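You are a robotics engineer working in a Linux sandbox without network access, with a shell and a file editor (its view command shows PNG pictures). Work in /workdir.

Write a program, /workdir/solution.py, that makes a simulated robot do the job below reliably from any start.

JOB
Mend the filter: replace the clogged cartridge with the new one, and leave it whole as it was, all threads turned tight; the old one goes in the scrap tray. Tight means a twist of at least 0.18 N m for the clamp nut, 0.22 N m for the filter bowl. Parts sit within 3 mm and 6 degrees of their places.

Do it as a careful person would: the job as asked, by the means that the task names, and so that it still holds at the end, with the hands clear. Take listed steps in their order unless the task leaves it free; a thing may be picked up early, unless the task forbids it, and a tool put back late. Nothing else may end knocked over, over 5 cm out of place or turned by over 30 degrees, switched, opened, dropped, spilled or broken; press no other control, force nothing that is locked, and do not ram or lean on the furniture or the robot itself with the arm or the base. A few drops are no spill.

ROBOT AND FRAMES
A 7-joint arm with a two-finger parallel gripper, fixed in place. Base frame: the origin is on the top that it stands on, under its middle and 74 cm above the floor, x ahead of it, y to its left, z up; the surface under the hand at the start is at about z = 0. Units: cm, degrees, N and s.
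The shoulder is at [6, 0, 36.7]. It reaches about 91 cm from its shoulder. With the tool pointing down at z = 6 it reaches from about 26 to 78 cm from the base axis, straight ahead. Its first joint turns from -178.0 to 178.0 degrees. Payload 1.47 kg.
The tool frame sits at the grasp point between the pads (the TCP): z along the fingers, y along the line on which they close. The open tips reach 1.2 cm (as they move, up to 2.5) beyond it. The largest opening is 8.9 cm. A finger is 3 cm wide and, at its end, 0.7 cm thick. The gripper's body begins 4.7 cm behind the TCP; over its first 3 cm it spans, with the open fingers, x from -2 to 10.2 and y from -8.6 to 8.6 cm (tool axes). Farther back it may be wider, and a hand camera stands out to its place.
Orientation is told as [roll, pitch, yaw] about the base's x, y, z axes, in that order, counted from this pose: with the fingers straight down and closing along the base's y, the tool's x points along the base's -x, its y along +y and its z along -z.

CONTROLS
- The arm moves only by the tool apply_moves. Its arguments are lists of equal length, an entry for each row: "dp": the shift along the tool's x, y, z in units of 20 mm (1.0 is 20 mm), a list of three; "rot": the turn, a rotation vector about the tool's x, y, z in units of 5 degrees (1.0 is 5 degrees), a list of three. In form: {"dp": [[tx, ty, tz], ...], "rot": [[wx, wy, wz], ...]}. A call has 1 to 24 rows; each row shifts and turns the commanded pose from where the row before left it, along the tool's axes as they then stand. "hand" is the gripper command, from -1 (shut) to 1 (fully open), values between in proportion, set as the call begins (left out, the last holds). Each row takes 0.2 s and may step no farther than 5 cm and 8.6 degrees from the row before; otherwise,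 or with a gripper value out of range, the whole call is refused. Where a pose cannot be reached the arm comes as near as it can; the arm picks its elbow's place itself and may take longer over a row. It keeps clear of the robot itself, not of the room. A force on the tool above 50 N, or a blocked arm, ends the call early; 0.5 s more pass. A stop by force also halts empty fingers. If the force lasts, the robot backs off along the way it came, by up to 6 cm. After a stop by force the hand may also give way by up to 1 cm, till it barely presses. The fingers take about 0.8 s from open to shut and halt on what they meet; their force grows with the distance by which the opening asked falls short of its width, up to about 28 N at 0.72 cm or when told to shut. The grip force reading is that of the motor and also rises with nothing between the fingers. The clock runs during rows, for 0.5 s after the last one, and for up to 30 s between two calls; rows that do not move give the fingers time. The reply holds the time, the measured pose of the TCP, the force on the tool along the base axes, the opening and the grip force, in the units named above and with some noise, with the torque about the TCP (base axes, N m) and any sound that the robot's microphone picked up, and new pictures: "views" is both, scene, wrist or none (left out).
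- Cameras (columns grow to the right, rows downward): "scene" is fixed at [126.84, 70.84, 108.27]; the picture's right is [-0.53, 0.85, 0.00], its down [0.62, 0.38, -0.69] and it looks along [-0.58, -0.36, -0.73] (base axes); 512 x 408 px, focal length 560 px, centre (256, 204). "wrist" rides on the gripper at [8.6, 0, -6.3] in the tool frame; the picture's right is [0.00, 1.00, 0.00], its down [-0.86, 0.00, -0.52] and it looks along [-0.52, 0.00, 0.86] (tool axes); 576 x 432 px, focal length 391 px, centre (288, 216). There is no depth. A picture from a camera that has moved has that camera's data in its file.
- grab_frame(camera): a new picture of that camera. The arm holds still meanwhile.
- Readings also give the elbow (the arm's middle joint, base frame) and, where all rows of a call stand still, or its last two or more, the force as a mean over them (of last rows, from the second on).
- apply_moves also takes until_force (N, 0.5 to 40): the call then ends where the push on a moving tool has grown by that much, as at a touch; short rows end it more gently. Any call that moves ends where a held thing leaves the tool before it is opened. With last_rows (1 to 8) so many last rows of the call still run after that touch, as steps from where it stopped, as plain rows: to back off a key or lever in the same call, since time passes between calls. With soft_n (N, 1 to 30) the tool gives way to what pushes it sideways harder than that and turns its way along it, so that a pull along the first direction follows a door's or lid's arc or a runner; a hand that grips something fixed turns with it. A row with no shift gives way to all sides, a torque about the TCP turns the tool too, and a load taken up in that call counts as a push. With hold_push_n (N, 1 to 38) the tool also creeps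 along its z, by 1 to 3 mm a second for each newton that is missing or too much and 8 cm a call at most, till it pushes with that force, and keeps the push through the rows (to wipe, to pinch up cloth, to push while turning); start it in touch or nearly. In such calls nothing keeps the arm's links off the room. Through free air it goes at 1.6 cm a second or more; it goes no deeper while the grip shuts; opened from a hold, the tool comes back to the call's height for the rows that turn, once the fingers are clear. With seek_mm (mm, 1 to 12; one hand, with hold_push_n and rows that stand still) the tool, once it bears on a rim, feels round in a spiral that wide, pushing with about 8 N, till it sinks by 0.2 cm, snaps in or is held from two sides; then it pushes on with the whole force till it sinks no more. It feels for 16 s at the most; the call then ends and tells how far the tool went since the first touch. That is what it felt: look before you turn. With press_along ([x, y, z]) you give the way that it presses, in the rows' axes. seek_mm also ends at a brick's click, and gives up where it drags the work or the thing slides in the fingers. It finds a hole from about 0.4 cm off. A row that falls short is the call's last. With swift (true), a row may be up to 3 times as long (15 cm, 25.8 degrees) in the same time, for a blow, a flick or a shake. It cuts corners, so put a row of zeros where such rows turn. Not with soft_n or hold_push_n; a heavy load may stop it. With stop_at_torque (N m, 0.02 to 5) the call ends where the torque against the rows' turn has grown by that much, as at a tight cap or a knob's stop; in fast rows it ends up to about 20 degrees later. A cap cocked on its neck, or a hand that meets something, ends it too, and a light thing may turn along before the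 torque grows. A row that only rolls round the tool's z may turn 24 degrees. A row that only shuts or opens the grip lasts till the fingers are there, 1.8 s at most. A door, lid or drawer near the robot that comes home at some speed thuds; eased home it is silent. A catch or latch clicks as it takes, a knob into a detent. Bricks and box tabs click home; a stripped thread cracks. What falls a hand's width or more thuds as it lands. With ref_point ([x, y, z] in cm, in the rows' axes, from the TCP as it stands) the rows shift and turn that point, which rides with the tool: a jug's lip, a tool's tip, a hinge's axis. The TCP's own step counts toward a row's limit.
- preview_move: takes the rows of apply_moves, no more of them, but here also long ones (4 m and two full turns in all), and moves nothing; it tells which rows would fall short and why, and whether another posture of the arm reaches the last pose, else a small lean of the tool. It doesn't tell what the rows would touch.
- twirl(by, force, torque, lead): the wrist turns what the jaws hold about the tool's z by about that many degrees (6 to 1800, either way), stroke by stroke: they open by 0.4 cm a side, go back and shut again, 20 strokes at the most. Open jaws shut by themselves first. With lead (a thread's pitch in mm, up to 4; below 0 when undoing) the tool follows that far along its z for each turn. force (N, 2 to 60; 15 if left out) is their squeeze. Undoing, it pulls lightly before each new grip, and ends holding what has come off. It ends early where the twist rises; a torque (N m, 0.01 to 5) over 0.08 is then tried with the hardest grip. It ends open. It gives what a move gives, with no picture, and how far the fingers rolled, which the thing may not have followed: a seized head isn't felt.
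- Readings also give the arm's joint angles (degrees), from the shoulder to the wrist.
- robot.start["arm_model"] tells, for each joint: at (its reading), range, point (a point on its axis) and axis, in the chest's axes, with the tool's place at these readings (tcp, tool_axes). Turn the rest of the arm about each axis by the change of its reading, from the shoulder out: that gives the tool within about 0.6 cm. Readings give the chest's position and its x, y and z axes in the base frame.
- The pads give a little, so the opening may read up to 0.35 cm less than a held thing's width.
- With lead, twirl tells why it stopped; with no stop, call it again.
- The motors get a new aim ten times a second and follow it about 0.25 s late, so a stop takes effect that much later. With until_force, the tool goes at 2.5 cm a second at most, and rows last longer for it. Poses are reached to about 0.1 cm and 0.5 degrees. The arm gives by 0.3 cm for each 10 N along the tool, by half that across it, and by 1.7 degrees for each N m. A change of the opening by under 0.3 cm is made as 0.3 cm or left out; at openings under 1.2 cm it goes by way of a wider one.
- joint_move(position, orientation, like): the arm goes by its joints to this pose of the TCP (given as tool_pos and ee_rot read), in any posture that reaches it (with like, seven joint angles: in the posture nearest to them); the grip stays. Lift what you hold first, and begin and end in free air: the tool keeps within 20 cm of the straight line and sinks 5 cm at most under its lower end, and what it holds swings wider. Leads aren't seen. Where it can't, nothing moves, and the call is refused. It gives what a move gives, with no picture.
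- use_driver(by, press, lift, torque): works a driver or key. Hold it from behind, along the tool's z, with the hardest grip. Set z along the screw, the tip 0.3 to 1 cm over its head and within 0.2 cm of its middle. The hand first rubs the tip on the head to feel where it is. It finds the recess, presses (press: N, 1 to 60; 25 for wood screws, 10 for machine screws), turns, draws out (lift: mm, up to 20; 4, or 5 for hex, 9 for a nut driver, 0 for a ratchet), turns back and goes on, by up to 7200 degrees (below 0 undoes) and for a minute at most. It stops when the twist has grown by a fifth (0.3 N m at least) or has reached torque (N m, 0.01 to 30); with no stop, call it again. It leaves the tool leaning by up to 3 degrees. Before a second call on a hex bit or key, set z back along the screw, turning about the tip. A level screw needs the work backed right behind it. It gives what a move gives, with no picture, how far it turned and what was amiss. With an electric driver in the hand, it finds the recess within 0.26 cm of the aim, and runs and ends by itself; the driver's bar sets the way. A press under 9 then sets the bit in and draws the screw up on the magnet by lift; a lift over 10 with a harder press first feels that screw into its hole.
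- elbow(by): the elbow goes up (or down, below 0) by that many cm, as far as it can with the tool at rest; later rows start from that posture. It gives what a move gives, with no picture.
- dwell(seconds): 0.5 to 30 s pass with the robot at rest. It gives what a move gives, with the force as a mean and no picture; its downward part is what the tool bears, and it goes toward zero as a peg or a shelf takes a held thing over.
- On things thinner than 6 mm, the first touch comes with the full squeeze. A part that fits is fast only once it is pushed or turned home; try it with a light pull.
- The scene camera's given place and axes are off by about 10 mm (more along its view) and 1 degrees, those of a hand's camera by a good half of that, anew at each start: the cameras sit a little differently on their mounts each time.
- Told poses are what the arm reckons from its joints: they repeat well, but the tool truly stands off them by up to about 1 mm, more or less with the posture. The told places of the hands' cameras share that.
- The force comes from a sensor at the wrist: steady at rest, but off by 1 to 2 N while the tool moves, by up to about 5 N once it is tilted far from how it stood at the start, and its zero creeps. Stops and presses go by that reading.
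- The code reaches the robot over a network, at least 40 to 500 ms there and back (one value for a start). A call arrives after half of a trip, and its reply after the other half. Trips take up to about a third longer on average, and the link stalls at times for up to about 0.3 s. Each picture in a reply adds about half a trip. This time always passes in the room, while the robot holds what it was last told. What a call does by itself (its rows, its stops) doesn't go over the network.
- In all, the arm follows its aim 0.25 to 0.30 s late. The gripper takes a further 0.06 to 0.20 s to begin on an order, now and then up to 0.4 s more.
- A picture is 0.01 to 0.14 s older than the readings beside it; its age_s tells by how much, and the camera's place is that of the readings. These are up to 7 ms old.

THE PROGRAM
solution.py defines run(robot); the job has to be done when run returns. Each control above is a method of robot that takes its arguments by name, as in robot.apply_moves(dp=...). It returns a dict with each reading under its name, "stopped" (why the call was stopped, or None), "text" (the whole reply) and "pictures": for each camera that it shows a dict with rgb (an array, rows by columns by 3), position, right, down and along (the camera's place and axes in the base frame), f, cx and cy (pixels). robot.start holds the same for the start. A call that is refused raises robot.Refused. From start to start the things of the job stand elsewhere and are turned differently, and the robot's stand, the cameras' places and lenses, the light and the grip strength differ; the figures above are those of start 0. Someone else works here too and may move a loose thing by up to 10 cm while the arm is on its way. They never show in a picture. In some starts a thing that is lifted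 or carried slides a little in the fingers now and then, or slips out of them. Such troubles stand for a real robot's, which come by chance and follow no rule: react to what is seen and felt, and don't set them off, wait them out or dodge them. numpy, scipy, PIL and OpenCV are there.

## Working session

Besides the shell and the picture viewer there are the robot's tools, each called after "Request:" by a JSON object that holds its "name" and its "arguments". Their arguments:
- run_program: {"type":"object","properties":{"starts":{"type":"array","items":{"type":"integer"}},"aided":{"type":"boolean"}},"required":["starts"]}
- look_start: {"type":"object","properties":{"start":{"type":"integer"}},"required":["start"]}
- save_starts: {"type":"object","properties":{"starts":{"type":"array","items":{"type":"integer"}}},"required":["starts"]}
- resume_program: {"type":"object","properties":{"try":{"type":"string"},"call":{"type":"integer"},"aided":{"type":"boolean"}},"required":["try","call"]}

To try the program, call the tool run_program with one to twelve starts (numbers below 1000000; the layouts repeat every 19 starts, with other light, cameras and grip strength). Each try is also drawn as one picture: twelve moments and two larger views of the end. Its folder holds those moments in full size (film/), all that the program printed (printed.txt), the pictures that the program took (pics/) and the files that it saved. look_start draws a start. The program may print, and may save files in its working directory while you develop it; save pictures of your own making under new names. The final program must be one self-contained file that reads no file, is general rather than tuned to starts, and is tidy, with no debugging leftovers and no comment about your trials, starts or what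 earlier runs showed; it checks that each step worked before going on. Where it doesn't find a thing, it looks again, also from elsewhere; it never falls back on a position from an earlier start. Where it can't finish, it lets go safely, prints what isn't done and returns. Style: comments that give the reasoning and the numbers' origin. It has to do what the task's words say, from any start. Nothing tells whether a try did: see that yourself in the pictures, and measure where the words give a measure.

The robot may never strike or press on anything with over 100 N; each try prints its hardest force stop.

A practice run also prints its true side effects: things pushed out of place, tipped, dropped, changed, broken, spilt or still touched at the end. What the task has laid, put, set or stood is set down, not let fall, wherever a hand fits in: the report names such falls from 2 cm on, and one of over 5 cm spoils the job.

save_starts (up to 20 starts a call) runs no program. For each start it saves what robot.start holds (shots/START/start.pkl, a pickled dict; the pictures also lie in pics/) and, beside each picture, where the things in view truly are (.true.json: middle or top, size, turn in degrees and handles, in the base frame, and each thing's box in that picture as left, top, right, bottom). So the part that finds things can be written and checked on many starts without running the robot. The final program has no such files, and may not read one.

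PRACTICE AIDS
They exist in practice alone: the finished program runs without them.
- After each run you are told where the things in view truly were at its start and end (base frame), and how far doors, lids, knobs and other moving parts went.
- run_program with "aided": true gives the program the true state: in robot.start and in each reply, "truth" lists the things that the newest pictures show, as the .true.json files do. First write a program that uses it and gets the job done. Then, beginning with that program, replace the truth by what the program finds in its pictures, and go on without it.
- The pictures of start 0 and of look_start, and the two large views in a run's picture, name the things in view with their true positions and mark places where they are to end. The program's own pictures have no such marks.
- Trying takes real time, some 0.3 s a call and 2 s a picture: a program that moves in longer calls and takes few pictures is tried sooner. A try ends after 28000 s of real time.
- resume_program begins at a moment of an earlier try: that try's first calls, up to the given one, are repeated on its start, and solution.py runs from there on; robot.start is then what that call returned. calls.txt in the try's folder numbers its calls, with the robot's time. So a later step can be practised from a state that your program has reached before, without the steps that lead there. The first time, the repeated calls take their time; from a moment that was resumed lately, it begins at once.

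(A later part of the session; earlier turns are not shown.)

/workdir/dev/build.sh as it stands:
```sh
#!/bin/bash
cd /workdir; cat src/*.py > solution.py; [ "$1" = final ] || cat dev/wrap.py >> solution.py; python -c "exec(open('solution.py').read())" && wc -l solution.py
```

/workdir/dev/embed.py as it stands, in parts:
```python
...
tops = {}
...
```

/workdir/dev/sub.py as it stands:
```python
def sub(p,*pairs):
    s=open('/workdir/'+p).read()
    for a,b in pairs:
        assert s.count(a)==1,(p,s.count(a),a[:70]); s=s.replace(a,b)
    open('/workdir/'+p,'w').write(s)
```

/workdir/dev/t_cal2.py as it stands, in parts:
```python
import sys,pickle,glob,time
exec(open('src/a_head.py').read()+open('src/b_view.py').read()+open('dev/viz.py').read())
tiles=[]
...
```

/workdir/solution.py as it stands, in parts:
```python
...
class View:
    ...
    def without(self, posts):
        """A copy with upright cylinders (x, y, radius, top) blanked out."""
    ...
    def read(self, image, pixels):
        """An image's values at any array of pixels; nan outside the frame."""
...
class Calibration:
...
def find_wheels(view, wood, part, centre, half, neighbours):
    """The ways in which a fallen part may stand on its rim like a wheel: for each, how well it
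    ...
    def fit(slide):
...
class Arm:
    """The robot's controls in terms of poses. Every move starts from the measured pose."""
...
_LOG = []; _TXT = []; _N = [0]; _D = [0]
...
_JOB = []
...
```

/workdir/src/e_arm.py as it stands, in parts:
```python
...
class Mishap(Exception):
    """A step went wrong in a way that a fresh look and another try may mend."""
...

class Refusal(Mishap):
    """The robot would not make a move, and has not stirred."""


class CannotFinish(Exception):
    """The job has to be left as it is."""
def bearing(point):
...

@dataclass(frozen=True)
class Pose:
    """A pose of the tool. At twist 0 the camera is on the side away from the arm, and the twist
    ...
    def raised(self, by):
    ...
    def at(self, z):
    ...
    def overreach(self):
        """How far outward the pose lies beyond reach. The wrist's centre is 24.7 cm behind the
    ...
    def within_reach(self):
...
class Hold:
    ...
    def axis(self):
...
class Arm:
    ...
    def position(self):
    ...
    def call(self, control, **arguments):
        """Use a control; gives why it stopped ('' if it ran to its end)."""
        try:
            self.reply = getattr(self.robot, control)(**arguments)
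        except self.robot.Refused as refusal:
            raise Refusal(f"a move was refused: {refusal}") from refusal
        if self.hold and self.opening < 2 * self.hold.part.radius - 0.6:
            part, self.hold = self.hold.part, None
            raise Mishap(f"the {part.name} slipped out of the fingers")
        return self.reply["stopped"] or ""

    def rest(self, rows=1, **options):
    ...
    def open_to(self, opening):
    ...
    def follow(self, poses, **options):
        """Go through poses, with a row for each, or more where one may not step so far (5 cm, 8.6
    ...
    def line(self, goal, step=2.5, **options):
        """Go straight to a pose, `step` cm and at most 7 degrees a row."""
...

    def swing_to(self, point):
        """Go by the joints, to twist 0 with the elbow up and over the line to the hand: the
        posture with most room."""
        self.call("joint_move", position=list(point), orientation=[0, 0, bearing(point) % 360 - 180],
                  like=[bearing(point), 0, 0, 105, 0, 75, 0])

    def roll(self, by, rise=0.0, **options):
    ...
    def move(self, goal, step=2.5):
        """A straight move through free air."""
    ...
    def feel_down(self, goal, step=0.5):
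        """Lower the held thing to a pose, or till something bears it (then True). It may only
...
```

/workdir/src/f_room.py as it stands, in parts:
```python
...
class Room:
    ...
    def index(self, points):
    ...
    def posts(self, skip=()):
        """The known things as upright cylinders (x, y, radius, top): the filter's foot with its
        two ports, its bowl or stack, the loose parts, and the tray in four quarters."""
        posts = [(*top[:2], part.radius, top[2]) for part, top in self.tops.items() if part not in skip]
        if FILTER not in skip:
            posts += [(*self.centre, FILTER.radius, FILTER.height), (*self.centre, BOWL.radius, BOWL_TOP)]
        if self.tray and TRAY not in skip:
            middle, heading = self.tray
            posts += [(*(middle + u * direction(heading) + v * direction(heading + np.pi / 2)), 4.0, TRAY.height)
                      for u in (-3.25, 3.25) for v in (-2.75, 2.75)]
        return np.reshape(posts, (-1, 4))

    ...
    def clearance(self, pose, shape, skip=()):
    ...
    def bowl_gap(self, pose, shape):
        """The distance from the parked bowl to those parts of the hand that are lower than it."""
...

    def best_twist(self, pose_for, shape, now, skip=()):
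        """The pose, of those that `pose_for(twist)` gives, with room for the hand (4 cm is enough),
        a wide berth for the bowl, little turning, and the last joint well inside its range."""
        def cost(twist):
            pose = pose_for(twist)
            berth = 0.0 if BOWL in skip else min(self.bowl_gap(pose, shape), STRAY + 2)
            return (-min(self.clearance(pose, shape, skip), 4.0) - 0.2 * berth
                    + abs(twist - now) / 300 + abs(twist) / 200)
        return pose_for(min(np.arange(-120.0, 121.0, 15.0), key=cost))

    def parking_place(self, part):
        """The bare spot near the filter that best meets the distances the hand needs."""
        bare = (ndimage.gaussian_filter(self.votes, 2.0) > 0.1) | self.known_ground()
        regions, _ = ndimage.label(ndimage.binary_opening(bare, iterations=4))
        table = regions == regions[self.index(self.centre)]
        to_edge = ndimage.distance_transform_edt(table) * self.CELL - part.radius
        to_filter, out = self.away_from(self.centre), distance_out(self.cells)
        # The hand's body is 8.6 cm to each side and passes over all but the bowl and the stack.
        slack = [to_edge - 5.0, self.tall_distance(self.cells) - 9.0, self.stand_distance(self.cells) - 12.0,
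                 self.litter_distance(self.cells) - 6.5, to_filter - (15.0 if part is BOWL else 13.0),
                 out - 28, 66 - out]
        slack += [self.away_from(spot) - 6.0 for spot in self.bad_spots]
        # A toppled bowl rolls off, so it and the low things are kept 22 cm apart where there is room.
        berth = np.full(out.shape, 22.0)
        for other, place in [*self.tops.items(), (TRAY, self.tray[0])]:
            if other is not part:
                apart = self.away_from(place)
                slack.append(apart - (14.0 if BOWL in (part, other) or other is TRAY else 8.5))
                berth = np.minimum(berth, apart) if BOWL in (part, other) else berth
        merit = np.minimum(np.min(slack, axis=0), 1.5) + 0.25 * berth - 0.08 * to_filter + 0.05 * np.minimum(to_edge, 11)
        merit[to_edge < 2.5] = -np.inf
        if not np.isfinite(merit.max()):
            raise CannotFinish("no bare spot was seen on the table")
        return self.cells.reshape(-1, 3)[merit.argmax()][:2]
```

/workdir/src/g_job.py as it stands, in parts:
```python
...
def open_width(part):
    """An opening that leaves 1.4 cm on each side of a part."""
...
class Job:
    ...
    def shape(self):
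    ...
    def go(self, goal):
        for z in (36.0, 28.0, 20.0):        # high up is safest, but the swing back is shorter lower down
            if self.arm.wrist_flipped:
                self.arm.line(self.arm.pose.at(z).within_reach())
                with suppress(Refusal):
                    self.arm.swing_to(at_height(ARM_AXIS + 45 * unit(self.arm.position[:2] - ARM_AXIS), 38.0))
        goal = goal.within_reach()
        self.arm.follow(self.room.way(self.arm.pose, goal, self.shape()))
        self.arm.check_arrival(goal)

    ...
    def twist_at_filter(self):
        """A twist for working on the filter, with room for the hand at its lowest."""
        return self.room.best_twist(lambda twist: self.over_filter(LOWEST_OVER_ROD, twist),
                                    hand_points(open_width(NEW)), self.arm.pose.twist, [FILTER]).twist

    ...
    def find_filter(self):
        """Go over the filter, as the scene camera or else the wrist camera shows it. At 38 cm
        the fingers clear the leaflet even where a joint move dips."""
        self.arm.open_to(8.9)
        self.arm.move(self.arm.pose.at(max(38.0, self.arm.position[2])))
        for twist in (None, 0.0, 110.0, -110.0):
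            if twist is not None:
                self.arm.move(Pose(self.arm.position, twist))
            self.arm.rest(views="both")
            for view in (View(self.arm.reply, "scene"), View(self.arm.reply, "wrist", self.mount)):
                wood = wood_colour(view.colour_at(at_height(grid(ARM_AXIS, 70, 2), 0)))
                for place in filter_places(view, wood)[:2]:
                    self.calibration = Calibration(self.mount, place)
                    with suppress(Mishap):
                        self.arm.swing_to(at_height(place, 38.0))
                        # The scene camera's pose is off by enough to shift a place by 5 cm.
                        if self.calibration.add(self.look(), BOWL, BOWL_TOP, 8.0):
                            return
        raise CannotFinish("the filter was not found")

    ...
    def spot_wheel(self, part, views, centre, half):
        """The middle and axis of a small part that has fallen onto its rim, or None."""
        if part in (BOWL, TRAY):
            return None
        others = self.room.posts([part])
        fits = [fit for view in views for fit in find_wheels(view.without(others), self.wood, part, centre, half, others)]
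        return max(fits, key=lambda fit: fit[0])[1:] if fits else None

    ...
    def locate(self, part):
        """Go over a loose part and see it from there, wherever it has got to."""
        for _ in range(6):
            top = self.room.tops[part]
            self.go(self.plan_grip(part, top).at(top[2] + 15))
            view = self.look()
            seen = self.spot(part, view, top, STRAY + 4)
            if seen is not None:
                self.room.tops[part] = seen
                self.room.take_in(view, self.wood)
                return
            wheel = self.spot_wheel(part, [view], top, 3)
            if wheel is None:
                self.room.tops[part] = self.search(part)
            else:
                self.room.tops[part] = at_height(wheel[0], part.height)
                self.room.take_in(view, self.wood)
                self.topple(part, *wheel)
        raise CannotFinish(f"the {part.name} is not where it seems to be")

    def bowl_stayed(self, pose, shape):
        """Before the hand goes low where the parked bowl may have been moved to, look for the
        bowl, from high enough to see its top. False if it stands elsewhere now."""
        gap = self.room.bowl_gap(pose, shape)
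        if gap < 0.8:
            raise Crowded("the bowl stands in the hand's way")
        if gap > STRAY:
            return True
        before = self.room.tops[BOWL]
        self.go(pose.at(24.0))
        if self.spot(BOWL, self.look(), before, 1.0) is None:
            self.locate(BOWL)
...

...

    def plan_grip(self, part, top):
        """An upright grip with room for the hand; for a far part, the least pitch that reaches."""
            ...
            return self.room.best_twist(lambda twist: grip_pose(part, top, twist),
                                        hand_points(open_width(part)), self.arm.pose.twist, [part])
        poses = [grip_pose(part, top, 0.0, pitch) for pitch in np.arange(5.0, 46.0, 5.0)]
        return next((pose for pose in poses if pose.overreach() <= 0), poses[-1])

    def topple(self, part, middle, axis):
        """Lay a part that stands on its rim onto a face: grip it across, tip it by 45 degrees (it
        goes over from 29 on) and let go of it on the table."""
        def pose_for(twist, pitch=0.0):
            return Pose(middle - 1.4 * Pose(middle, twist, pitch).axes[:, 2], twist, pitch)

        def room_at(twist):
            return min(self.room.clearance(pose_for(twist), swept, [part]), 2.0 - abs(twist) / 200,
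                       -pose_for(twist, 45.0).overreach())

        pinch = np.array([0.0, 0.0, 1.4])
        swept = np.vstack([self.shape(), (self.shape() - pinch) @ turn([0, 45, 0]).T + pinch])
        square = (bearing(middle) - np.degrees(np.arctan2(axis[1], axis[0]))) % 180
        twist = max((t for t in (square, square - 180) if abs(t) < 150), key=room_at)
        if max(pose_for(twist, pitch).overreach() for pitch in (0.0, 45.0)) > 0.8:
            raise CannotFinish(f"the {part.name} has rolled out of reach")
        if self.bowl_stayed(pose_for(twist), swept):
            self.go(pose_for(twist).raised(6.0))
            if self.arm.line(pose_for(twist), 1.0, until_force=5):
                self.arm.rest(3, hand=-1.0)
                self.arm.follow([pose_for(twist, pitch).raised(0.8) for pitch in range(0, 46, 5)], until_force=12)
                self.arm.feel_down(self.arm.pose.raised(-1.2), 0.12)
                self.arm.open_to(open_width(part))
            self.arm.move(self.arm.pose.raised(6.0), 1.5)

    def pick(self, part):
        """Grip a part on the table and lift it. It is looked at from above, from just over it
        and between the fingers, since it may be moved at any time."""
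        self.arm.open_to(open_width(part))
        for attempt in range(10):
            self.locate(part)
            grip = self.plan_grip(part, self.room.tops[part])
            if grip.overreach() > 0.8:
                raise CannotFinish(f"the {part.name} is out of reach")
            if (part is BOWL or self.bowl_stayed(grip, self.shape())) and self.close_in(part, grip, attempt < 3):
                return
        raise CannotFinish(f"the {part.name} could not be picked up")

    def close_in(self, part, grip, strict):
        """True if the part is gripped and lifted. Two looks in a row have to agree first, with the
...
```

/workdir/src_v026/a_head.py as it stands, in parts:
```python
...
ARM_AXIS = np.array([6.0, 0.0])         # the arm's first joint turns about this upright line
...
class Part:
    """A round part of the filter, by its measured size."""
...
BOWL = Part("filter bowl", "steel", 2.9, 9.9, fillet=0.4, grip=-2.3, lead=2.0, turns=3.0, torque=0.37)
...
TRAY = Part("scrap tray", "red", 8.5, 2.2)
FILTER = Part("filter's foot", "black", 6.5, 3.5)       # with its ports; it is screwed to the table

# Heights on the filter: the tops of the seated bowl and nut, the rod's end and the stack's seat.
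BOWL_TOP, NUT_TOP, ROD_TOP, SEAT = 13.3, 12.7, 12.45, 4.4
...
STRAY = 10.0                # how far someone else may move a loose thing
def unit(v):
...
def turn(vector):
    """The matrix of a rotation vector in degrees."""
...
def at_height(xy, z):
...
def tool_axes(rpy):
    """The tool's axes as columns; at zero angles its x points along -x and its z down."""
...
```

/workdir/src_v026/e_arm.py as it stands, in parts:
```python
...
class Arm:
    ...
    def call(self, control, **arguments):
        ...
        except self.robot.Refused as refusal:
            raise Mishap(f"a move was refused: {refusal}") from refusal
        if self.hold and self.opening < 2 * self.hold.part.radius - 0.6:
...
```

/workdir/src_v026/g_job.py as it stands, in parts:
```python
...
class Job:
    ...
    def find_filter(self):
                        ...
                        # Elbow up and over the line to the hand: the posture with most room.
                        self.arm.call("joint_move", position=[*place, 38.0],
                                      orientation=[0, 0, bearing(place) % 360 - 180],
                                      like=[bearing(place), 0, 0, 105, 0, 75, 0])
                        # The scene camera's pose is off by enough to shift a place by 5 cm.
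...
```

```bash
cd /workdir && python - <<'E'
exec(open('dev/sub.py').read())
sub('src/a_head.py',
("""FILTER = Part("filter's foot", "black", 6.5, 3.5)       # with its ports; it is screwed to the table
""","""FOOT = Part("filter's foot", "black", 6.5, 3.5)         # with its ports; it is screwed to the table
STACK = Part("all that stands on the foot", "steel", 2.9, 13.3)
"""))
sub('src/f_room.py',
("""        if FILTER not in skip:
            posts += [(*self.centre, FILTER.radius, FILTER.height), (*self.centre, BOWL.radius, BOWL_TOP)]
""","""        posts += [(*self.centre, part.radius, part.height) for part in (FOOT, STACK) if part not in skip]
"""),
("""    def best_twist(self, pose_for, shape, now, skip=()):
        \"\"\"The pose, of those that `pose_for(twist)` gives, with room for the hand (4 cm is enough),
        a wide berth for the bowl, little turning, and the last joint well inside its range.\"\"\"
        def cost(twist):
            pose = pose_for(twist)
            berth = 0.0 if BOWL in skip else min(self.bowl_gap(pose, shape), STRAY + 2)
            return (-min(self.clearance(pose, shape, skip), 4.0) - 0.2 * berth
                    + abs(twist - now) / 300 + abs(twist) / 200)
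""","""    def best_twist(self, pose_for, shape, now, skip=(), failed=()):
        \"\"\"The pose, of those that `pose_for(twist)` gives, with room for the hand (4 cm is enough),
        a wide berth for the bowl, little turning, and the last joint well inside its range. Twists
        that have failed are shunned, as far as the hand can still hover at others.\"\"\"
        def cost(twist):
            pose = pose_for(twist)
            berth = 0.0 if BOWL in skip else min(self.bowl_gap(pose, shape), STRAY + 2)
            shunned = sum(1.5 * np.exp(-((twist - other) / 35) ** 2) for other in failed)
            barred = bool(failed) and self.clearance(pose.raised(3.5), shape, skip) < 0.5
            return (-min(self.clearance(pose, shape, skip), 4.0) - 0.2 * berth
                    + abs(twist - now) / 300 + abs(twist) / 200 + shunned + 20 * barred)
"""),
("""        # A toppled bowl rolls off, so it and the low things are kept 22 cm apart where there is room.
        berth = np.full(out.shape, 22.0)
""","""        # A toppled bowl rolls off. Where there is room it is kept 22 cm from the low things and
        # 19.5 cm from the filter: then the hand can't meet it even if someone moves it.
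        berth = np.minimum(to_filter + 2.5, 22.0) if part is BOWL else np.full(out.shape, 22.0)
"""))
sub('src/e_arm.py',
('''class Refusal(Mishap):
    """The robot would not make a move, and has not stirred."""


''',''),
('raise Refusal(f"a move was refused','raise Mishap(f"a move was refused'),
('''    def swing_to(self, point):
        """Go by the joints, to twist 0 with the elbow up and over the line to the hand: the
        posture with most room."""
        self.call("joint_move", position=list(point), orientation=[0, 0, bearing(point) % 360 - 180],
                  like=[bearing(point), 0, 0, 105, 0, 75, 0])
''','''    def unflip(self):
        """Turn a flipped wrist back, high over the table. The joints are led there in small steps,
        since in one long joint move the elbow may swing out backwards, into a wall."""
        self.line(self.pose.at(38.0).within_reach())
        model = self.robot.start["arm_model"]
        for angles in np.linspace(self.reply["joint angles"], easy_posture(self.position), 7)[1:]:
            place, axes = np.array(model["tcp"]), np.transpose(model["tool_axes"])
            for k in reversed(range(7)):
                swing = turn(np.multiply(model["axis"][k], angles[k] - model["at"][k]))
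                place, axes = model["point"][k] + swing @ (place - model["point"][k]), swing @ axes
            rpy = Rotation.from_matrix(axes @ tool_axes([0, 0, 0]).T).as_euler("xyz", degrees=True)
            if self.call("joint_move", position=list(place + self.reply["chest position"]),
                         orientation=list(rpy), like=list(angles)):
                raise Mishap("the wrist could not be turned back")
'''),
('''@dataclass(frozen=True)
class Pose:''','''def easy_posture(point):
    """Joint angles with the tool pointing down and the elbow up, over the line to a point: the
    posture that leaves most room."""
    return [bearing(point), 0, 0, 105, 0, 75, 0]


@dataclass(frozen=True)
class Pose:'''))
s=open('src/g_job.py').read()
a=s.index('    def topple'); b=s.index('    def pick(')
s=s[:a]+'''    def topple(self, part, middle, axis):
        """Lay a part that stands on its rim onto a face: grip it across, tip it by 38 degrees (it
        goes over from 30 on) and let go of it on the table. The hand leans as little as it can."""
        def pose_for(twist, pitch):
            return Pose(middle - 1.4 * Pose(middle, twist, pitch).axes[:, 2], twist, pitch)

        def merit(ends):
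            room = min(self.room.clearance(pose, self.shape(), [part]) for pose in ends)
            return (min(room, 2.0) - 5 * max(0.0, *(pose.overreach() for pose in ends))
                    - abs(ends[0].twist) / 200 - abs(ends[0].pitch + ends[1].pitch) / 40)

        square = (bearing(middle) - np.degrees(np.arctan2(axis[1], axis[0]))) % 180
        ways = [(pose_for(twist, lean - tip), pose_for(twist, lean + tip))
                for twist in (square, square - 180) if abs(twist) < 140 for lean in (0, 12, 24) for tip in (19, -19)]
        grip, tipped = max(ways, key=merit)
        if max(grip.overreach(), tipped.overreach()) > 0.8:
            raise CannotFinish(f"the {part.name} has rolled out of reach")
        if self.bowl_stayed(grip, self.shape()) and self.bowl_stayed(tipped, self.shape()):
            self.go(grip.raised(6.0))
            if self.arm.line(grip, 1.0, until_force=5):
                self.arm.rest(3, hand=-1.0)
                self.arm.follow([pose_for(grip.twist, pitch).raised(0.8)
                                 for pitch in np.linspace(grip.pitch, tipped.pitch, 9)], until_force=12)
                self.arm.feel_down(self.arm.pose.raised(-1.2), 0.12)
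                self.arm.open_to(open_width(part))
            self.arm.move(self.arm.pose.raised(6.0), 1.5)

'''+s[b:]
open('src/g_job.py','w').write(s)
sub('src/g_job.py',
("""        for z in (36.0, 28.0, 20.0):        # high up is safest, but the swing back is shorter lower down
            if self.arm.wrist_flipped:
                self.arm.line(self.arm.pose.at(z).within_reach())
                with suppress(Refusal):
                    self.arm.swing_to(at_height(ARM_AXIS + 45 * unit(self.arm.position[:2] - ARM_AXIS), 38.0))
""","""        if self.arm.wrist_flipped:
            self.arm.unflip()
"""),
("""                        self.arm.swing_to(at_height(place, 38.0))
""","""                        self.arm.call("joint_move", position=[*place, 38.0],
                                      orientation=[0, 0, bearing(place) % 360 - 180], like=easy_posture(place))
"""),
("self.arm.pose.twist, [FILTER]).twist","self.arm.pose.twist, [FOOT, STACK]).twist"),
("""        others = self.room.posts([part])
        fits = [fit for view in views for fit in find_wheels(view.without(others), self.wood, part, centre, half, others)]
""","""        others, upright = self.room.posts([part]), self.room.posts([part, FOOT, TRAY])
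        fits = [fit for view in views for fit in find_wheels(view.without(upright), self.wood, part, centre, half, others)
                if np.linalg.norm(fit[1][:2] - self.room.centre) > FOOT.radius]
"""),
("""        \"\"\"Go over a loose part and see it from there, wherever it has got to.\"\"\"
        for _ in range(6):
            top = self.room.tops[part]
            self.go(self.plan_grip(part, top).at(top[2] + 15))
""","""        \"\"\"Go over a loose part and see it from there, wherever it has got to. Something may hide
        it from one side, so each new look is from another.\"\"\"
        failed = []
        for _ in range(6):
            top = self.room.tops[part]
            self.go(self.plan_grip(part, top, failed).at(top[2] + 15))
            failed.append(self.arm.pose.twist)
"""),
("""    def plan_grip(self, part, top):""","""    def plan_grip(self, part, top, failed):"""),
("""self.arm.pose.twist, [part])
        poses =""","""self.arm.pose.twist, [part], failed)
        poses ="""),
("""        and between the fingers, since it may be moved at any time.\"\"\"
        self.arm.open_to(open_width(part))
        for attempt in range(10):
            self.locate(part)
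            grip = self.plan_grip(part, self.room.tops[part])
            if grip.overreach() > 0.8:
                raise CannotFinish(f"the {part.name} is out of reach")
            if (part is BOWL or self.bowl_stayed(grip, self.shape())) and self.close_in(part, grip, attempt < 3):
                return
""","""        and between the fingers, since it may be moved at any time. If that fails again and again
        it may lie close to something, so other twists and a narrower opening are tried.\"\"\"
        failed = []
        for attempt in range(12):
            self.arm.open_to(open_width(part) if attempt < 3 else 2 * part.radius + 1.2)
            self.locate(part)
            grip = self.plan_grip(part, self.room.tops[part], failed[1:])
            if grip.overreach() > 0.8:
                raise CannotFinish(f"the {part.name} is out of reach")
            if (part is BOWL or self.bowl_stayed(grip, self.shape())) and self.close_in(part, grip, attempt < 3):
                return
            failed.append(grip.twist)
"""),
("""        self.go(pose.at(24.0))
""","""        self.go(Pose(at_height(pose.position, 24.0), pose.twist, self.arm.pose.pitch))
"""))
E
grep -n FILTER src/*.py; dev/build.sh; python dev/embed.py runs/035_start0 388 "mineral cartridge" >> solution.py; for s in 0 13 18 4 10 7; do grep -B2 "DROP" runs/035_start$s/trace.txt | grep "#" | tail -1 | cut -c1-80; done
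```

```text
1672 solution.py
    #387 2 hand=-1.00 views=both t723 p[43.18 24.33 13.64] r[0.00 -0.20] J7 -66 
    #320 2 hand=-1.00 views=both t591 p[58.04 25.12 24.82] r[0.20 0.10] J7 -2 w0
    #428 2 hand=-1.00 views=both t829 p[38.29 31.47 18.91] r[-0.10 0.10] J7 33 w
  #225 2 hand=-1.00 views=both t512 p[54.73 39.25 9.61] r[-0.20 -0.10] J7 -26 w0
      #234 2 hand=-1.00 views=both t480 p[62.44 12.70 24.81] r[0.10 0.30] J7 -20
      #475 2 hand=-1.00 views=both t985 p[25.96 -58.00 24.58] r[-0.10 0.00] J7 1
```

```bash
cd /workdir && python - <<'E'
exec(open('dev/sub.py').read())
sub('src/g_job.py',("""        self.go(Pose(at_height(pose.position, 24.0), pose.twist, self.arm.pose.pitch))
""","""        self.go(pose.at(24.0))
"""))
E
dev/build.sh; cat >> solution.py <<'E'
def _run(robot):
    job = Job.__new__(Job); job.arm = arm = Arm(robot); _JOB.append(job); job.mount = type('M',(),{'fix':np.zeros(6)})
    print(arm.wrist_flipped); arm.unflip()
    for d in _LOG[1:]: print(d['tool_pos'], d['joint angles'], d['elbow'], d['stopped'])
E
```

```text
1672 solution.py
```

Request:
{"name": "resume_program", "arguments": {"try": "035_start0", "call": 402}}

```text
start 0: the program ran to its end; ended at 768 s after 7 calls; force stops 0; side effects: none; picture: runs/036_start0/film.png
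truly, at the start (base frame, cm): new cartridge middle [73.0, 33.3, 1.2], turned 83.0 degrees; filter bowl middle [55.0, 29.5, 8.4], turned 180.0 degrees; scrap top [21.7, 28.1, 0.4], turned -176.0 degrees; scrap tray middle [21.7, 28.1, 1.1], turned -176.0 degrees
truly, at the end (base frame, cm): new cartridge middle [55.1, 29.5, 5.6], turned 176.0 degrees; carbon cartridge middle [55.1, 29.4, 7.9], turned -168.0 degrees; mineral cartridge middle [40.2, 23.7, 1.2], turned -13.0 degrees; clamp nut middle [44.0, 38.9, 0.7], turned 9.0 degrees; filter bowl middle [67.5, 18.3, 5.0], turned 141.0 degrees; clogged cartridge middle [21.9, 28.0, 1.6], turned 89.0 degrees; scrap top [21.7, 28.1, 0.4], turned -176.0 degrees
True
[41.93, 24.15, 38.09] [78.5, 42.9, -81.3, 83.3, -137.4, -89.1, 115.4] [15.19, 19.1, 57.6] None
[52.26, 34.62, 37.65] [70.6, 35.9, -67.3, 86.1, -115.2, -62.1, 96.7] [16.79, 16.09, 59.31] None
[62.58, 39.18, 44.93] [65.4, 29.9, -57.1, 90.2, -90.6, -35.7, 77.5] [17.09, 13.7, 60.7] None
[70.14, 34.55, 50.75] [56.4, 21.4, -40.7, 95.1, -64.3, -7.4, 53.4] [16.81, 10.08, 62.51] None
[70.75, 27.13, 49.43] [50.0, 14.4, -28.5, 97.8, -45.4, 20.0, 38.2] [15.49, 7.4, 63.91] None
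[62.17, 24.18, 43.47] [42.0, 6.8, -14.3, 102.0, -23.1, 47.0, 19.3] [13.19, 4.69, 65.19] None
[45.73, 26.75, 39.9] [42.5, -0.2, -8.4, 105.3, -0.3, 74.7, 0.4] [10.31, 2.9, 66.01] None
```

Request:
{"name": "resume_program", "arguments": {"try": "027_start15", "call": 259}}

```text
start 15: the program ran to its end; ended at 527 s after 7 calls; force stops 0; side effects: none; picture: runs/037_start15/film.png
truly, at the start (base frame, cm): new cartridge middle [11.0, -57.1, 1.2], turned 119.0 degrees; filter bowl middle [19.5, -50.0, 8.4], turned 90.0 degrees; scrap top [15.4, -17.5, 0.4], turned 115.0 degrees; scrap tray middle [15.4, -17.5, 1.1], turned 115.0 degrees
truly, at the end (base frame, cm): new cartridge middle [11.0, -57.1, 1.2], turned 119.0 degrees; carbon cartridge middle [16.9, -63.0, 1.2], turned 115.0 degrees; mineral cartridge middle [6.4, -65.0, 1.2], turned -82.0 degrees; clamp nut middle [30.5, -59.5, 0.7], turned -145.0 degrees; filter bowl middle [27.4, -35.4, 5.0], turned 52.0 degrees; clogged cartridge middle [16.3, -19.2, 1.6], turned 148.0 degrees; scrap top [15.4, -17.5, 0.4], turned 115.0 degrees
True
[16.43, -19.28, 38.04] [43.4, 39.6, -135.8, 131.4, -153.3, -80.1, 121.9] [20.01, 8.21, 61.68] None
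[25.41, -34.69, 32.73] [24.1, 35.1, -112.9, 127.3, -125.4, -56.0, 99.6] [21.81, 1.81, 61.9] None
[31.04, -48.46, 32.73] [8.0, 28.0, -90.7, 122.0, -102.3, -29.7, 82.4] [20.31, -3.31, 62.6] None
[29.69, -58.24, 35.81] [-8.6, 20.1, -68.5, 118.3, -76.2, -2.9, 60.8] [17.0, -6.62, 63.49] None
[24.57, -60.65, 37.27] [-26.2, 13.3, -45.8, 114.0, -51.3, 22.9, 40.7] [13.58, -7.88, 64.4] None
[23.27, -54.7, 37.23] [-42.7, 6.6, -24.1, 109.5, -25.2, 48.9, 20.1] [10.52, -7.09, 65.3] None
[28.83, -42.17, 39.95] [-41.0, -0.2, -20.5, 105.3, -0.1, 74.6, 0.1] [8.4, -4.49, 66.0] None
```

```bash
cd /workdir && ls && wc -l src/*.py && cat dev/build.sh && cat dev/sum.sh && ls runs | tail -20
```

```text
dev
pics
runs
shots
solution.py
src
src_v026
start0
tmp_drop.png
   90 src/a_head.py
  237 src/b_view.py
   57 src/c_cal.py
  174 src/d_find.py
  226 src/e_arm.py
  194 src/f_room.py
  625 src/g_job.py
 1603 total
#!/bin/bash
cd /workdir; cat src/*.py > solution.py; [ "$1" = final ] || cat dev/wrap.py >> solution.py; python -c "exec(open('solution.py').read())" && wc -l solution.py
#!/bin/bash
# summary of a batch: printed text, tightening torques, things moved
cd /workdir
for d in runs/$1_*; do
  echo "$(basename $d): $(awk '/>tighten/{f=1; part=$2; n=0; next} f&&/^ *#/{last=$0; n++} f&&/>check_seated/{match(last,/M-?[0-9.]+/); printf "%s %d %s; ", part, n, substr(last,RSTART,RLENGTH); f=0}' $d/trace.txt) $(cat $d/printed.txt | tr '\n' '|') $(grep -c 'heard: thud' $d/trace.txt) thuds"
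done
python dev/moves.py runs/$1_* 2>&1 | grep -B1 '^ ' | grep -v '^--'
029_start15
030_start15
031_start11
032_start11
033_start11
034_start9
035_start0
035_start1
035_start10
035_start11
035_start12
035_start13
035_start15
035_start16
035_start17
035_start18
035_start4
035_start7
036_start0
037_start15
```

```bash
cd /workdir && cat src/a_head.py src/b_view.py src/c_cal.py
```

```text
"""Mend the shower filter: swap the clogged cartridge for the new one.

The filter is a stack of cartridges on an upright rod, held by a clamp nut and covered by a
screw-on bowl. The robot takes it apart from the top, parks the sound parts on bare table, lays
the clogged cartridge in the scrap tray and builds the stack up again on the new one.

Units: cm, degrees and N, in the base frame unless said otherwise; the table top is z = 0.
"""
from contextlib import suppress
from copy import copy
from dataclasses import dataclass, replace

import cv2
import numpy as np
from scipy import ndimage
from scipy.optimize import least_squares
from scipy.spatial.transform import Rotation

UP = np.array([0.0, 0.0, 1.0])
ARM_AXIS = np.array([6.0, 0.0])         # the arm's first joint turns about this upright line


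@dataclass(frozen=True)
class Part:
    """A round part of the filter, by its measured size."""
    name: str
    colour: str
    radius: float
    height: float
    hole: float = 0.0       # radius of the bore
    fillet: float = 0.0     # radius of the rounded top edge
    collar: float = 0.0     # height of a narrower foot, which is hidden from above
    grip: float = 0.45      # height of the TCP over the top when it is gripped
    lead: float = 0.0       # pitch of its thread in mm
    turns: float = 0.0      # turns from the thread's start to tight
    torque: float = 0.0     # twist to tighten with, N m: two thirds more than the job asks for


BOWL = Part("filter bowl", "steel", 2.9, 9.9, fillet=0.4, grip=-2.3, lead=2.0, turns=3.0, torque=0.37)
NUT = Part("clamp nut", "grey", 1.38, 1.4, hole=0.4, collar=0.45, grip=1.2, lead=1.25, turns=6.4, torque=0.30)
MINERAL = Part("mineral cartridge", "blue", 2.1, 2.3, hole=0.65)
CARBON = Part("carbon cartridge", "black", 2.1, 2.3, hole=0.65)
CLOGGED = Part("clogged cartridge", "brown", 2.1, 2.3, hole=0.65)
NEW = Part("new cartridge", "white", 2.1, 2.3, hole=0.65)
TRAY = Part("scrap tray", "red", 8.5, 2.2)
FOOT = Part("filter's foot", "black", 6.5, 3.5)         # with its ports; it is screwed to the table
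STACK = Part("all that stands on the foot", "steel", 2.9, 13.3)

# Heights on the filter: the tops of the seated bowl and nut, the rod's end and the stack's seat.
BOWL_TOP, NUT_TOP, ROD_TOP, SEAT = 13.3, 12.7, 12.45, 4.4
LOWEST_OVER_ROD = 8.1       # the palm meets the rod's end with the TCP at 7.8
TRAY_FLOOR = 0.4
FINGERTIP = 2.3             # how far the half-shut fingers reach past the TCP
STROKE = 250.0              # one turn of the hand, well inside the last joint's 350 degrees
STRAY = 10.0                # how far someone else may move a loose thing


def unit(v):
    return v / np.linalg.norm(v, axis=-1, keepdims=True)


def turn(vector):
    """The matrix of a rotation vector in degrees."""
    return Rotation.from_rotvec(vector, degrees=True).as_matrix()


def direction(radians):
    return np.array([np.cos(radians), np.sin(radians)])


def ring(radius, z=0.0, n=24):
    a = np.arange(n) * 2 * np.pi / n
    return np.column_stack([radius * np.cos(a), radius * np.sin(a), np.full(n, z)])


def grid(centre, half, step):
    """A square of points (x, y) round a centre, rows along y."""
    g = np.arange(-half, half + step / 2, step)
    return np.stack(np.meshgrid(g + centre[0], g + centre[1]), axis=-1)


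def at_height(xy, z):
    xy = np.asarray(xy, float)[..., :2]
    return np.concatenate([xy, np.full(xy.shape[:-1] + (1,), float(z))], axis=-1)


def tool_axes(rpy):
    """The tool's axes as columns; at zero angles its x points along -x and its z down."""
    return Rotation.from_euler("xyz", rpy, degrees=True).as_matrix() @ np.diag([-1.0, 1.0, -1.0])


# ---------------------------------------------------------------------------------------------
# Pictures
# ---------------------------------------------------------------------------------------------

class Mount:
    """The wrist camera's seat on the tool: the told one, and a correction that is learnt."""

    def __init__(self, reply):
        picture, axes = reply["pictures"]["wrist"], tool_axes(reply["ee_rot"])
        self.place = axes.T @ (picture["position"] - np.array(reply["tool_pos"]))
        told = np.column_stack([picture[k] for k in ("right", "down", "along")])
        self.axes = Rotation.from_matrix(axes.T @ told).as_matrix()
        self.fix = np.zeros(6)      # shift in cm, then turn in degrees, in the tool's axes

    def pose(self, tool, axes):
        return tool + axes @ (self.place + self.fix[:3]), axes @ turn(self.fix[3:]) @ self.axes


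class View:
    """One picture with its camera. Colours are kept as logarithms (lightness, red over blue,
    green over both), so that shade changes the first alone and a colour cast is an offset."""

    def __init__(self, reply, camera, mount=None):
        picture = reply["pictures"][camera]
        self.f, self.centre = picture["f"], np.array([picture["cx"], picture["cy"]]) - 0.5
        self.tool, self.tool_axes = np.array(reply["tool_pos"], float), tool_axes(reply["ee_rot"])
        self.mount = mount
        if mount:
            self.seat()
        else:
            self.eye = np.array(picture["position"], float)
            self.axes = np.column_stack([picture[k] for k in ("right", "down", "along")])
        log = np.log(cv2.GaussianBlur(np.asarray(picture["rgb"], np.float32), (0, 0), 0.8) + 8)
        red, green, blue = log[..., 0], log[..., 1], log[..., 2]
        self.colour = np.dstack([log.mean(axis=2), red - blue, green - (red + blue) / 2])
        self.clear = np.ones(red.shape, np.float32)
        if mount:
            self.mask_fingers(reply["gripper_width"])

    def seat(self):
        self.eye, self.axes = self.mount.pose(self.tool, self.tool_axes)

    def mask_fingers(self, opening):
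        """Blank out the fingers, as a little more than their 3 cm width and 2.5 cm reach."""
        for side in (-1, 1):
            corners = [(x, side * (opening / 2 + y), z) for x in (-1.8, 1.8)
                       for y, z in ((-0.25, 2.4), (1.2, 2.4), (-0.25, -3.5), (4.0, -3.5))]
            self.blank(self.tool + np.array(corners) @ self.tool_axes.T)

    def blank(self, points, margin=1):
        """Mark the picture as hidden within the hull of those points that lie before the camera."""
        points = points[(points - self.eye) @ self.axes[:, 2] > 1.0]
        if len(points) > 2:
            hull = cv2.convexHull(self.project(points).astype(np.int32))
            cv2.fillConvexPoly(self.clear, hull, 0.0)
            cv2.polylines(self.clear, [hull], True, 0.0, margin)

    def without(self, posts):
        """A copy with upright cylinders (x, y, radius, top) blanked out."""
        other = copy(self)
        other.clear = self.clear.copy()
        for x, y, radius, top in posts:
            other.blank(np.vstack([ring(radius + 0.5), ring(radius + 0.5, top)]) + [x, y, 0])
        return other

    def project(self, points):
        local = (points - self.eye) @ self.axes
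        return self.centre + self.f * local[..., :2] / np.maximum(local[..., 2:], 1e-3)

    def on_plane(self, pixels, z):
        flat = (np.asarray(pixels, float) - self.centre) / self.f
        rays = at_height(flat, 1.0) @ self.axes.T
        return self.eye + rays * (z - self.eye[2]) / np.minimum(rays[..., 2:], -1e-3)

    def read(self, image, pixels):
        """An image's values at any array of pixels; nan outside the frame."""
        flat = np.clip(pixels.reshape(-1, 2), -9, 9999).astype(np.float32)
        count = len(flat)
        flat = np.resize(flat, (-(-count // 1024), 1024, 2))
        out = cv2.remap(image, flat, None, cv2.INTER_LINEAR, borderValue=(np.nan,) * 3)
        return out.reshape((-1,) + image.shape[2:])[:count].reshape(pixels.shape[:-1] + image.shape[2:])

    def sees(self, points):
        return self.read(self.clear, self.project(points)) > 0.5

    def colour_at(self, points):
        return self.read(self.colour, self.project(points))


# ---------------------------------------------------------------------------------------------
# Fitting a part's outline to the edges in a picture
# ---------------------------------------------------------------------------------------------

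# Edges count by lightness and hue. Hue weighs more: shadows and wood grain hardly change it.
EDGE_WEIGHTS = np.array([1.0, 1.5, 2.0], np.float32)


def outline(part, top, axis, eye, n=48, sides=True):
    """Points and tangents of a part's edges as seen from the eye, with a weight for each (0 where
    it is hidden). `top` is the middle of the top face and `axis` points out of that face."""
    first = unit(np.cross(axis, [0.6, 0.8, 0.0] if abs(axis[2]) > 0.7 else UP))
    plane = np.array([first, np.cross(axis, first)])
    out = ring(1.0, n=n)[:, :2] @ plane
    along = np.cross(axis, out)
    to_eye = eye - top
    facing = out @ to_eye > part.radius
    top_seen = to_eye @ axis > 0
    rim = top + part.radius * out
    weight = np.where(facing | top_seen, 1.0, 0.0)
    if part.fillet:
        # A rounded edge is seen where the sight line grazes it; on the near side, where there is
        # only a gleam somewhere on the rounding, its middle stands in and counts less.
        core = top + (part.radius - part.fillet) * out - part.fillet * axis
        sight = eye - core
        slope = np.arctan2(-np.sum(sight * out, axis=1), sight @ axis)
        slope = np.where(slope > 0, slope, np.minimum(-2 * slope, np.pi / 4))[:, None]
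        rim = core + part.fillet * (np.cos(slope) * out + np.sin(slope) * axis)
        weight = weight * np.where(facing, 0.3, 1.0)
    points, tangents, weights = [rim], [along], [weight]
    if part.hole:
        face = top if top_seen else top - part.height * axis
        points.append(face + part.hole * out[::2])
        tangents.append(along[::2])
        weights.append(np.full(n // 2, float(top_seen or (eye - face) @ axis < 0)))
    if sides:
        length = part.height - part.collar
        foot = top - length * axis
        points.append(foot + part.radius * out)
        tangents.append(along)
        weights.append(np.where(facing | ((eye - foot) @ axis < 0), 0.5, 0.0))
        flat = plane @ to_eye
        spread = np.arccos(min(1.0, part.radius / max(np.linalg.norm(flat), 1e-6)))
        steps = np.linspace(0.1, 0.9, max(3, int(n * length / part.radius / 9)))[:, None]
        for sign in (-1, 1):
            angle = np.arctan2(flat[1], flat[0]) + sign * spread
            graze = np.array([np.cos(angle), np.sin(angle)]) @ plane
            points.append(top + part.radius * graze - steps * length * axis)
            tangents.append(np.tile(axis, (len(steps), 1)))
            weights.append(np.full(len(steps), 0.5 if spread > 0.3 else 0.0))
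    return np.vstack(points), np.vstack(tangents), np.concatenate(weights)


def across(view, points, tangents):
    """The points' pixels and the picture's unit normals to the tangents there."""
    pixels = view.project(points)
    step = view.project(points + 0.01 * tangents) - pixels + 1e-9
    return pixels, unit(step[..., ::-1] * [1, -1])


def find_edges(view, points, tangents, reach):
    """Search up to `reach` pixels across an outline: the edges' pixels, normals and firmness."""
    pixels, normals = across(view, points, tangents)
    offsets = np.arange(-reach - 1, reach + 1.01, 0.5)
    line = view.read(view.colour, pixels[:, None] + offsets[:, None] * normals[:, None])
    change = np.nan_to_num(np.linalg.norm((line[:, 3:] - line[:, :-3]) * EDGE_WEIGHTS, axis=2))
    offsets = offsets[:-3] + 0.75
    peak = (change[:, 1:-1] >= change[:, :-2]) & (change[:, 1:-1] > change[:, 2:])
    # Of two edges the nearer is preferred, unless the other is much the stronger.
    merit = peak * np.sqrt(change[:, 1:-1]) * np.exp(-0.7 * (offsets[1:-1] / reach) ** 2)
    rows, best = np.arange(len(points)), merit.argmax(axis=1) + 1
    before, here, after = (change[rows, best + k] for k in (-1, 0, 1))
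    shift = 0.25 * (after - before) / np.maximum(2 * here - before - after, 1e-6)
    shift = offsets[best] + np.clip(shift, -0.25, 0.25)
    firm = np.clip((here - 0.03) / 0.07, 0, 1) * peak.any(axis=1)    # grain stays under 0.03
    return pixels + shift[:, None] * normals, normals, firm


def fit_outlines(sightings, start, spread, reaches, masked=True):
    """Fit numbers to the edges in one or more pictures. `sightings(numbers)` lists (view, outline)
    pairs; `spread` is how far each number may be expected to lie from `start`. Gives the numbers
    and, for each picture, the share of the outline that lies on an edge."""
    start, spread = np.asarray(start, float), np.asarray(spread, float)
    numbers = start

    def measure(reach):
        found = []
        for view, (points, tangents, weights) in sightings(numbers):
            seen = view.sees(points) if masked else np.isfinite(view.colour_at(points)[:, 0])
            found.append((*find_edges(view, points, tangents, reach), weights * seen))
        return found

    def gaps(values):
        return [np.sum((view.project(shape[0]) - pixels) * normals, axis=1)
                for (view, shape), (pixels, normals, _, _) in zip(sightings(values), edges)]

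    for reach in reaches:
        edges = measure(reach)
        trust = np.concatenate([firm * weights for _, _, firm, weights in edges])
        for _ in range(2):      # reweighting, so that stray edges lose their pull
            gap = np.concatenate(gaps(numbers))
            pull = np.sqrt(trust / (1 + (gap / (0.35 * reach)) ** 2))
            numbers = least_squares(
                lambda v: np.concatenate([pull * np.concatenate(gaps(v)), (v - start) / spread]),
                numbers, method="lm", max_nfev=3 * (len(start) + 1), x_scale=spread).x
    edges = measure(2.5)
    shares = [np.sum(weights * firm * (np.abs(gap) < 1.5)) / max(weights.sum(), 12.0)
              for gap, (_, _, firm, weights) in zip(gaps(numbers), edges)]
    return numbers, shares


def edge_map(view, part, z, centre, half, sides=True):
    """How well an upright part with its top at z fits at each point of a grid (0 to 1)."""
    middle = at_height(centre, z)
    per_pixel = np.linalg.norm(view.eye - middle) / view.f
    step = max(1.5 * per_pixel, half / 45)
    places = at_height(grid(centre, half, step), z)
    points, tangents, weights = outline(part, middle, UP, view.eye, n=28, sides=sides)
    points, tangents, weights = points[weights > 0], tangents[weights > 0], weights[weights > 0]
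    blur = 0.45 * step / per_pixel
    soft = cv2.GaussianBlur(view.colour, (0, 0), blur) * EDGE_WEIGHTS
    pixels, normals = across(view, places[..., None, :] + (points - middle), tangents)

    def change(direction):
        span = (1 + blur) * direction
        return np.linalg.norm(view.read(soft, pixels + span) - view.read(soft, pixels - span), axis=-1)

    # An edge counts only as far as it runs along the outline.
    strength = np.nan_to_num(np.maximum(change(normals) - change(normals[..., ::-1] * [1, -1]), 0))
    seen = (view.read(view.clear, pixels) > 0.5) * weights
    score = np.sum(seen * strength / (strength + 0.1), axis=-1)
    return places, score / np.maximum(seen.sum(axis=-1), 0.7 * weights.sum())


def peaks(score, count, apart):
    """Indices of the highest local maxima of a map, at least `apart` cells from each other."""
    best = np.argwhere((score == ndimage.maximum_filter(score, 2 * apart + 1)) & (score > 0))
    return [tuple(i) for i in sorted(best, key=lambda i: -score[tuple(i)])[:count]]


def fit_upright(view, part, top, sides):
    """Refine the place of an upright part whose top is at a known height."""
    xy, (share,) = fit_outlines(
        lambda v: [(view, outline(part, at_height(v, top[2]), UP, view.eye, sides=sides))],
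        top[:2], (2, 2), (4, 2.5, 2))
    return at_height(xy, top[2]), share


# ---------------------------------------------------------------------------------------------
# Finding the filter's axis, and with it the wrist camera's true seat
# ---------------------------------------------------------------------------------------------

class Calibration:
    """The filter is fixed, so its top must come out at one place however the hand is turned or
    raised. That gives both the place and the camera's seat, which is told only to about 6 mm
    (more along the view) and 0.6 degrees."""

    SPREAD = np.array([0.6, 0.6, 1.0, 0.6, 0.6, 0.6, 10.0, 10.0])

    def __init__(self, mount, centre):
        self.mount, self.centre = mount, np.array(centre[:2], float)
        self.sights = []        # (view, part, height of its top, its pixel, its distance)

    def apply(self, numbers):
        self.mount.fix, self.centre = numbers[:6].copy(), numbers[6:].copy()
        for view, *_ in self.sights:
            view.seat()

    def add(self, view, part, z, half):
        """Take in a picture of a part on the filter's axis. False if the part is not in it."""
        best_top, best_share = None, 0.55
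        for rise in (0.0, -0.8, 0.8):
            places, score = edge_map(view, part, z + rise, self.centre, half, sides=False)
            for index in peaks(score, 2, 3):
                top, (share,) = fit_outlines(
                    lambda v: [(view, outline(part, v, UP, view.eye, sides=False))],
                    places[index], (2, 2, 1), (4, 2.5, 2))
                if share > best_share:
                    best_top, best_share = top, share
            if best_share > 0.8:
                break
        if best_top is None:
            return False
        self.sights.append((view, part, z, view.project(best_top), np.linalg.norm(best_top - view.eye)))
        prior = np.concatenate([np.zeros(6), self.centre])

        def misfit(numbers):
            self.apply(numbers)
            rows = [(numbers - prior) / self.SPREAD]
            for seen, thing, height, pixel, distance in self.sights:
                top = at_height(self.centre, height)
                size = seen.f * thing.radius * (1 / np.linalg.norm(top - seen.eye) - 1 / distance)
                rows.append(np.append(seen.project(top) - pixel, size) / 0.5)   # good to 0.5 px
            return np.concatenate(rows)

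        start = np.concatenate([self.mount.fix, self.centre])
        self.apply(least_squares(misfit, start, loss="soft_l1", f_scale=2.0).x)
        return True

    def scatter(self):
        """How far each picture's own finding lies from the common place, in cm."""
        return np.array([np.linalg.norm(view.on_plane(pixel, z)[:2] - self.centre)
                         for view, _, z, pixel, _ in self.sights])
```

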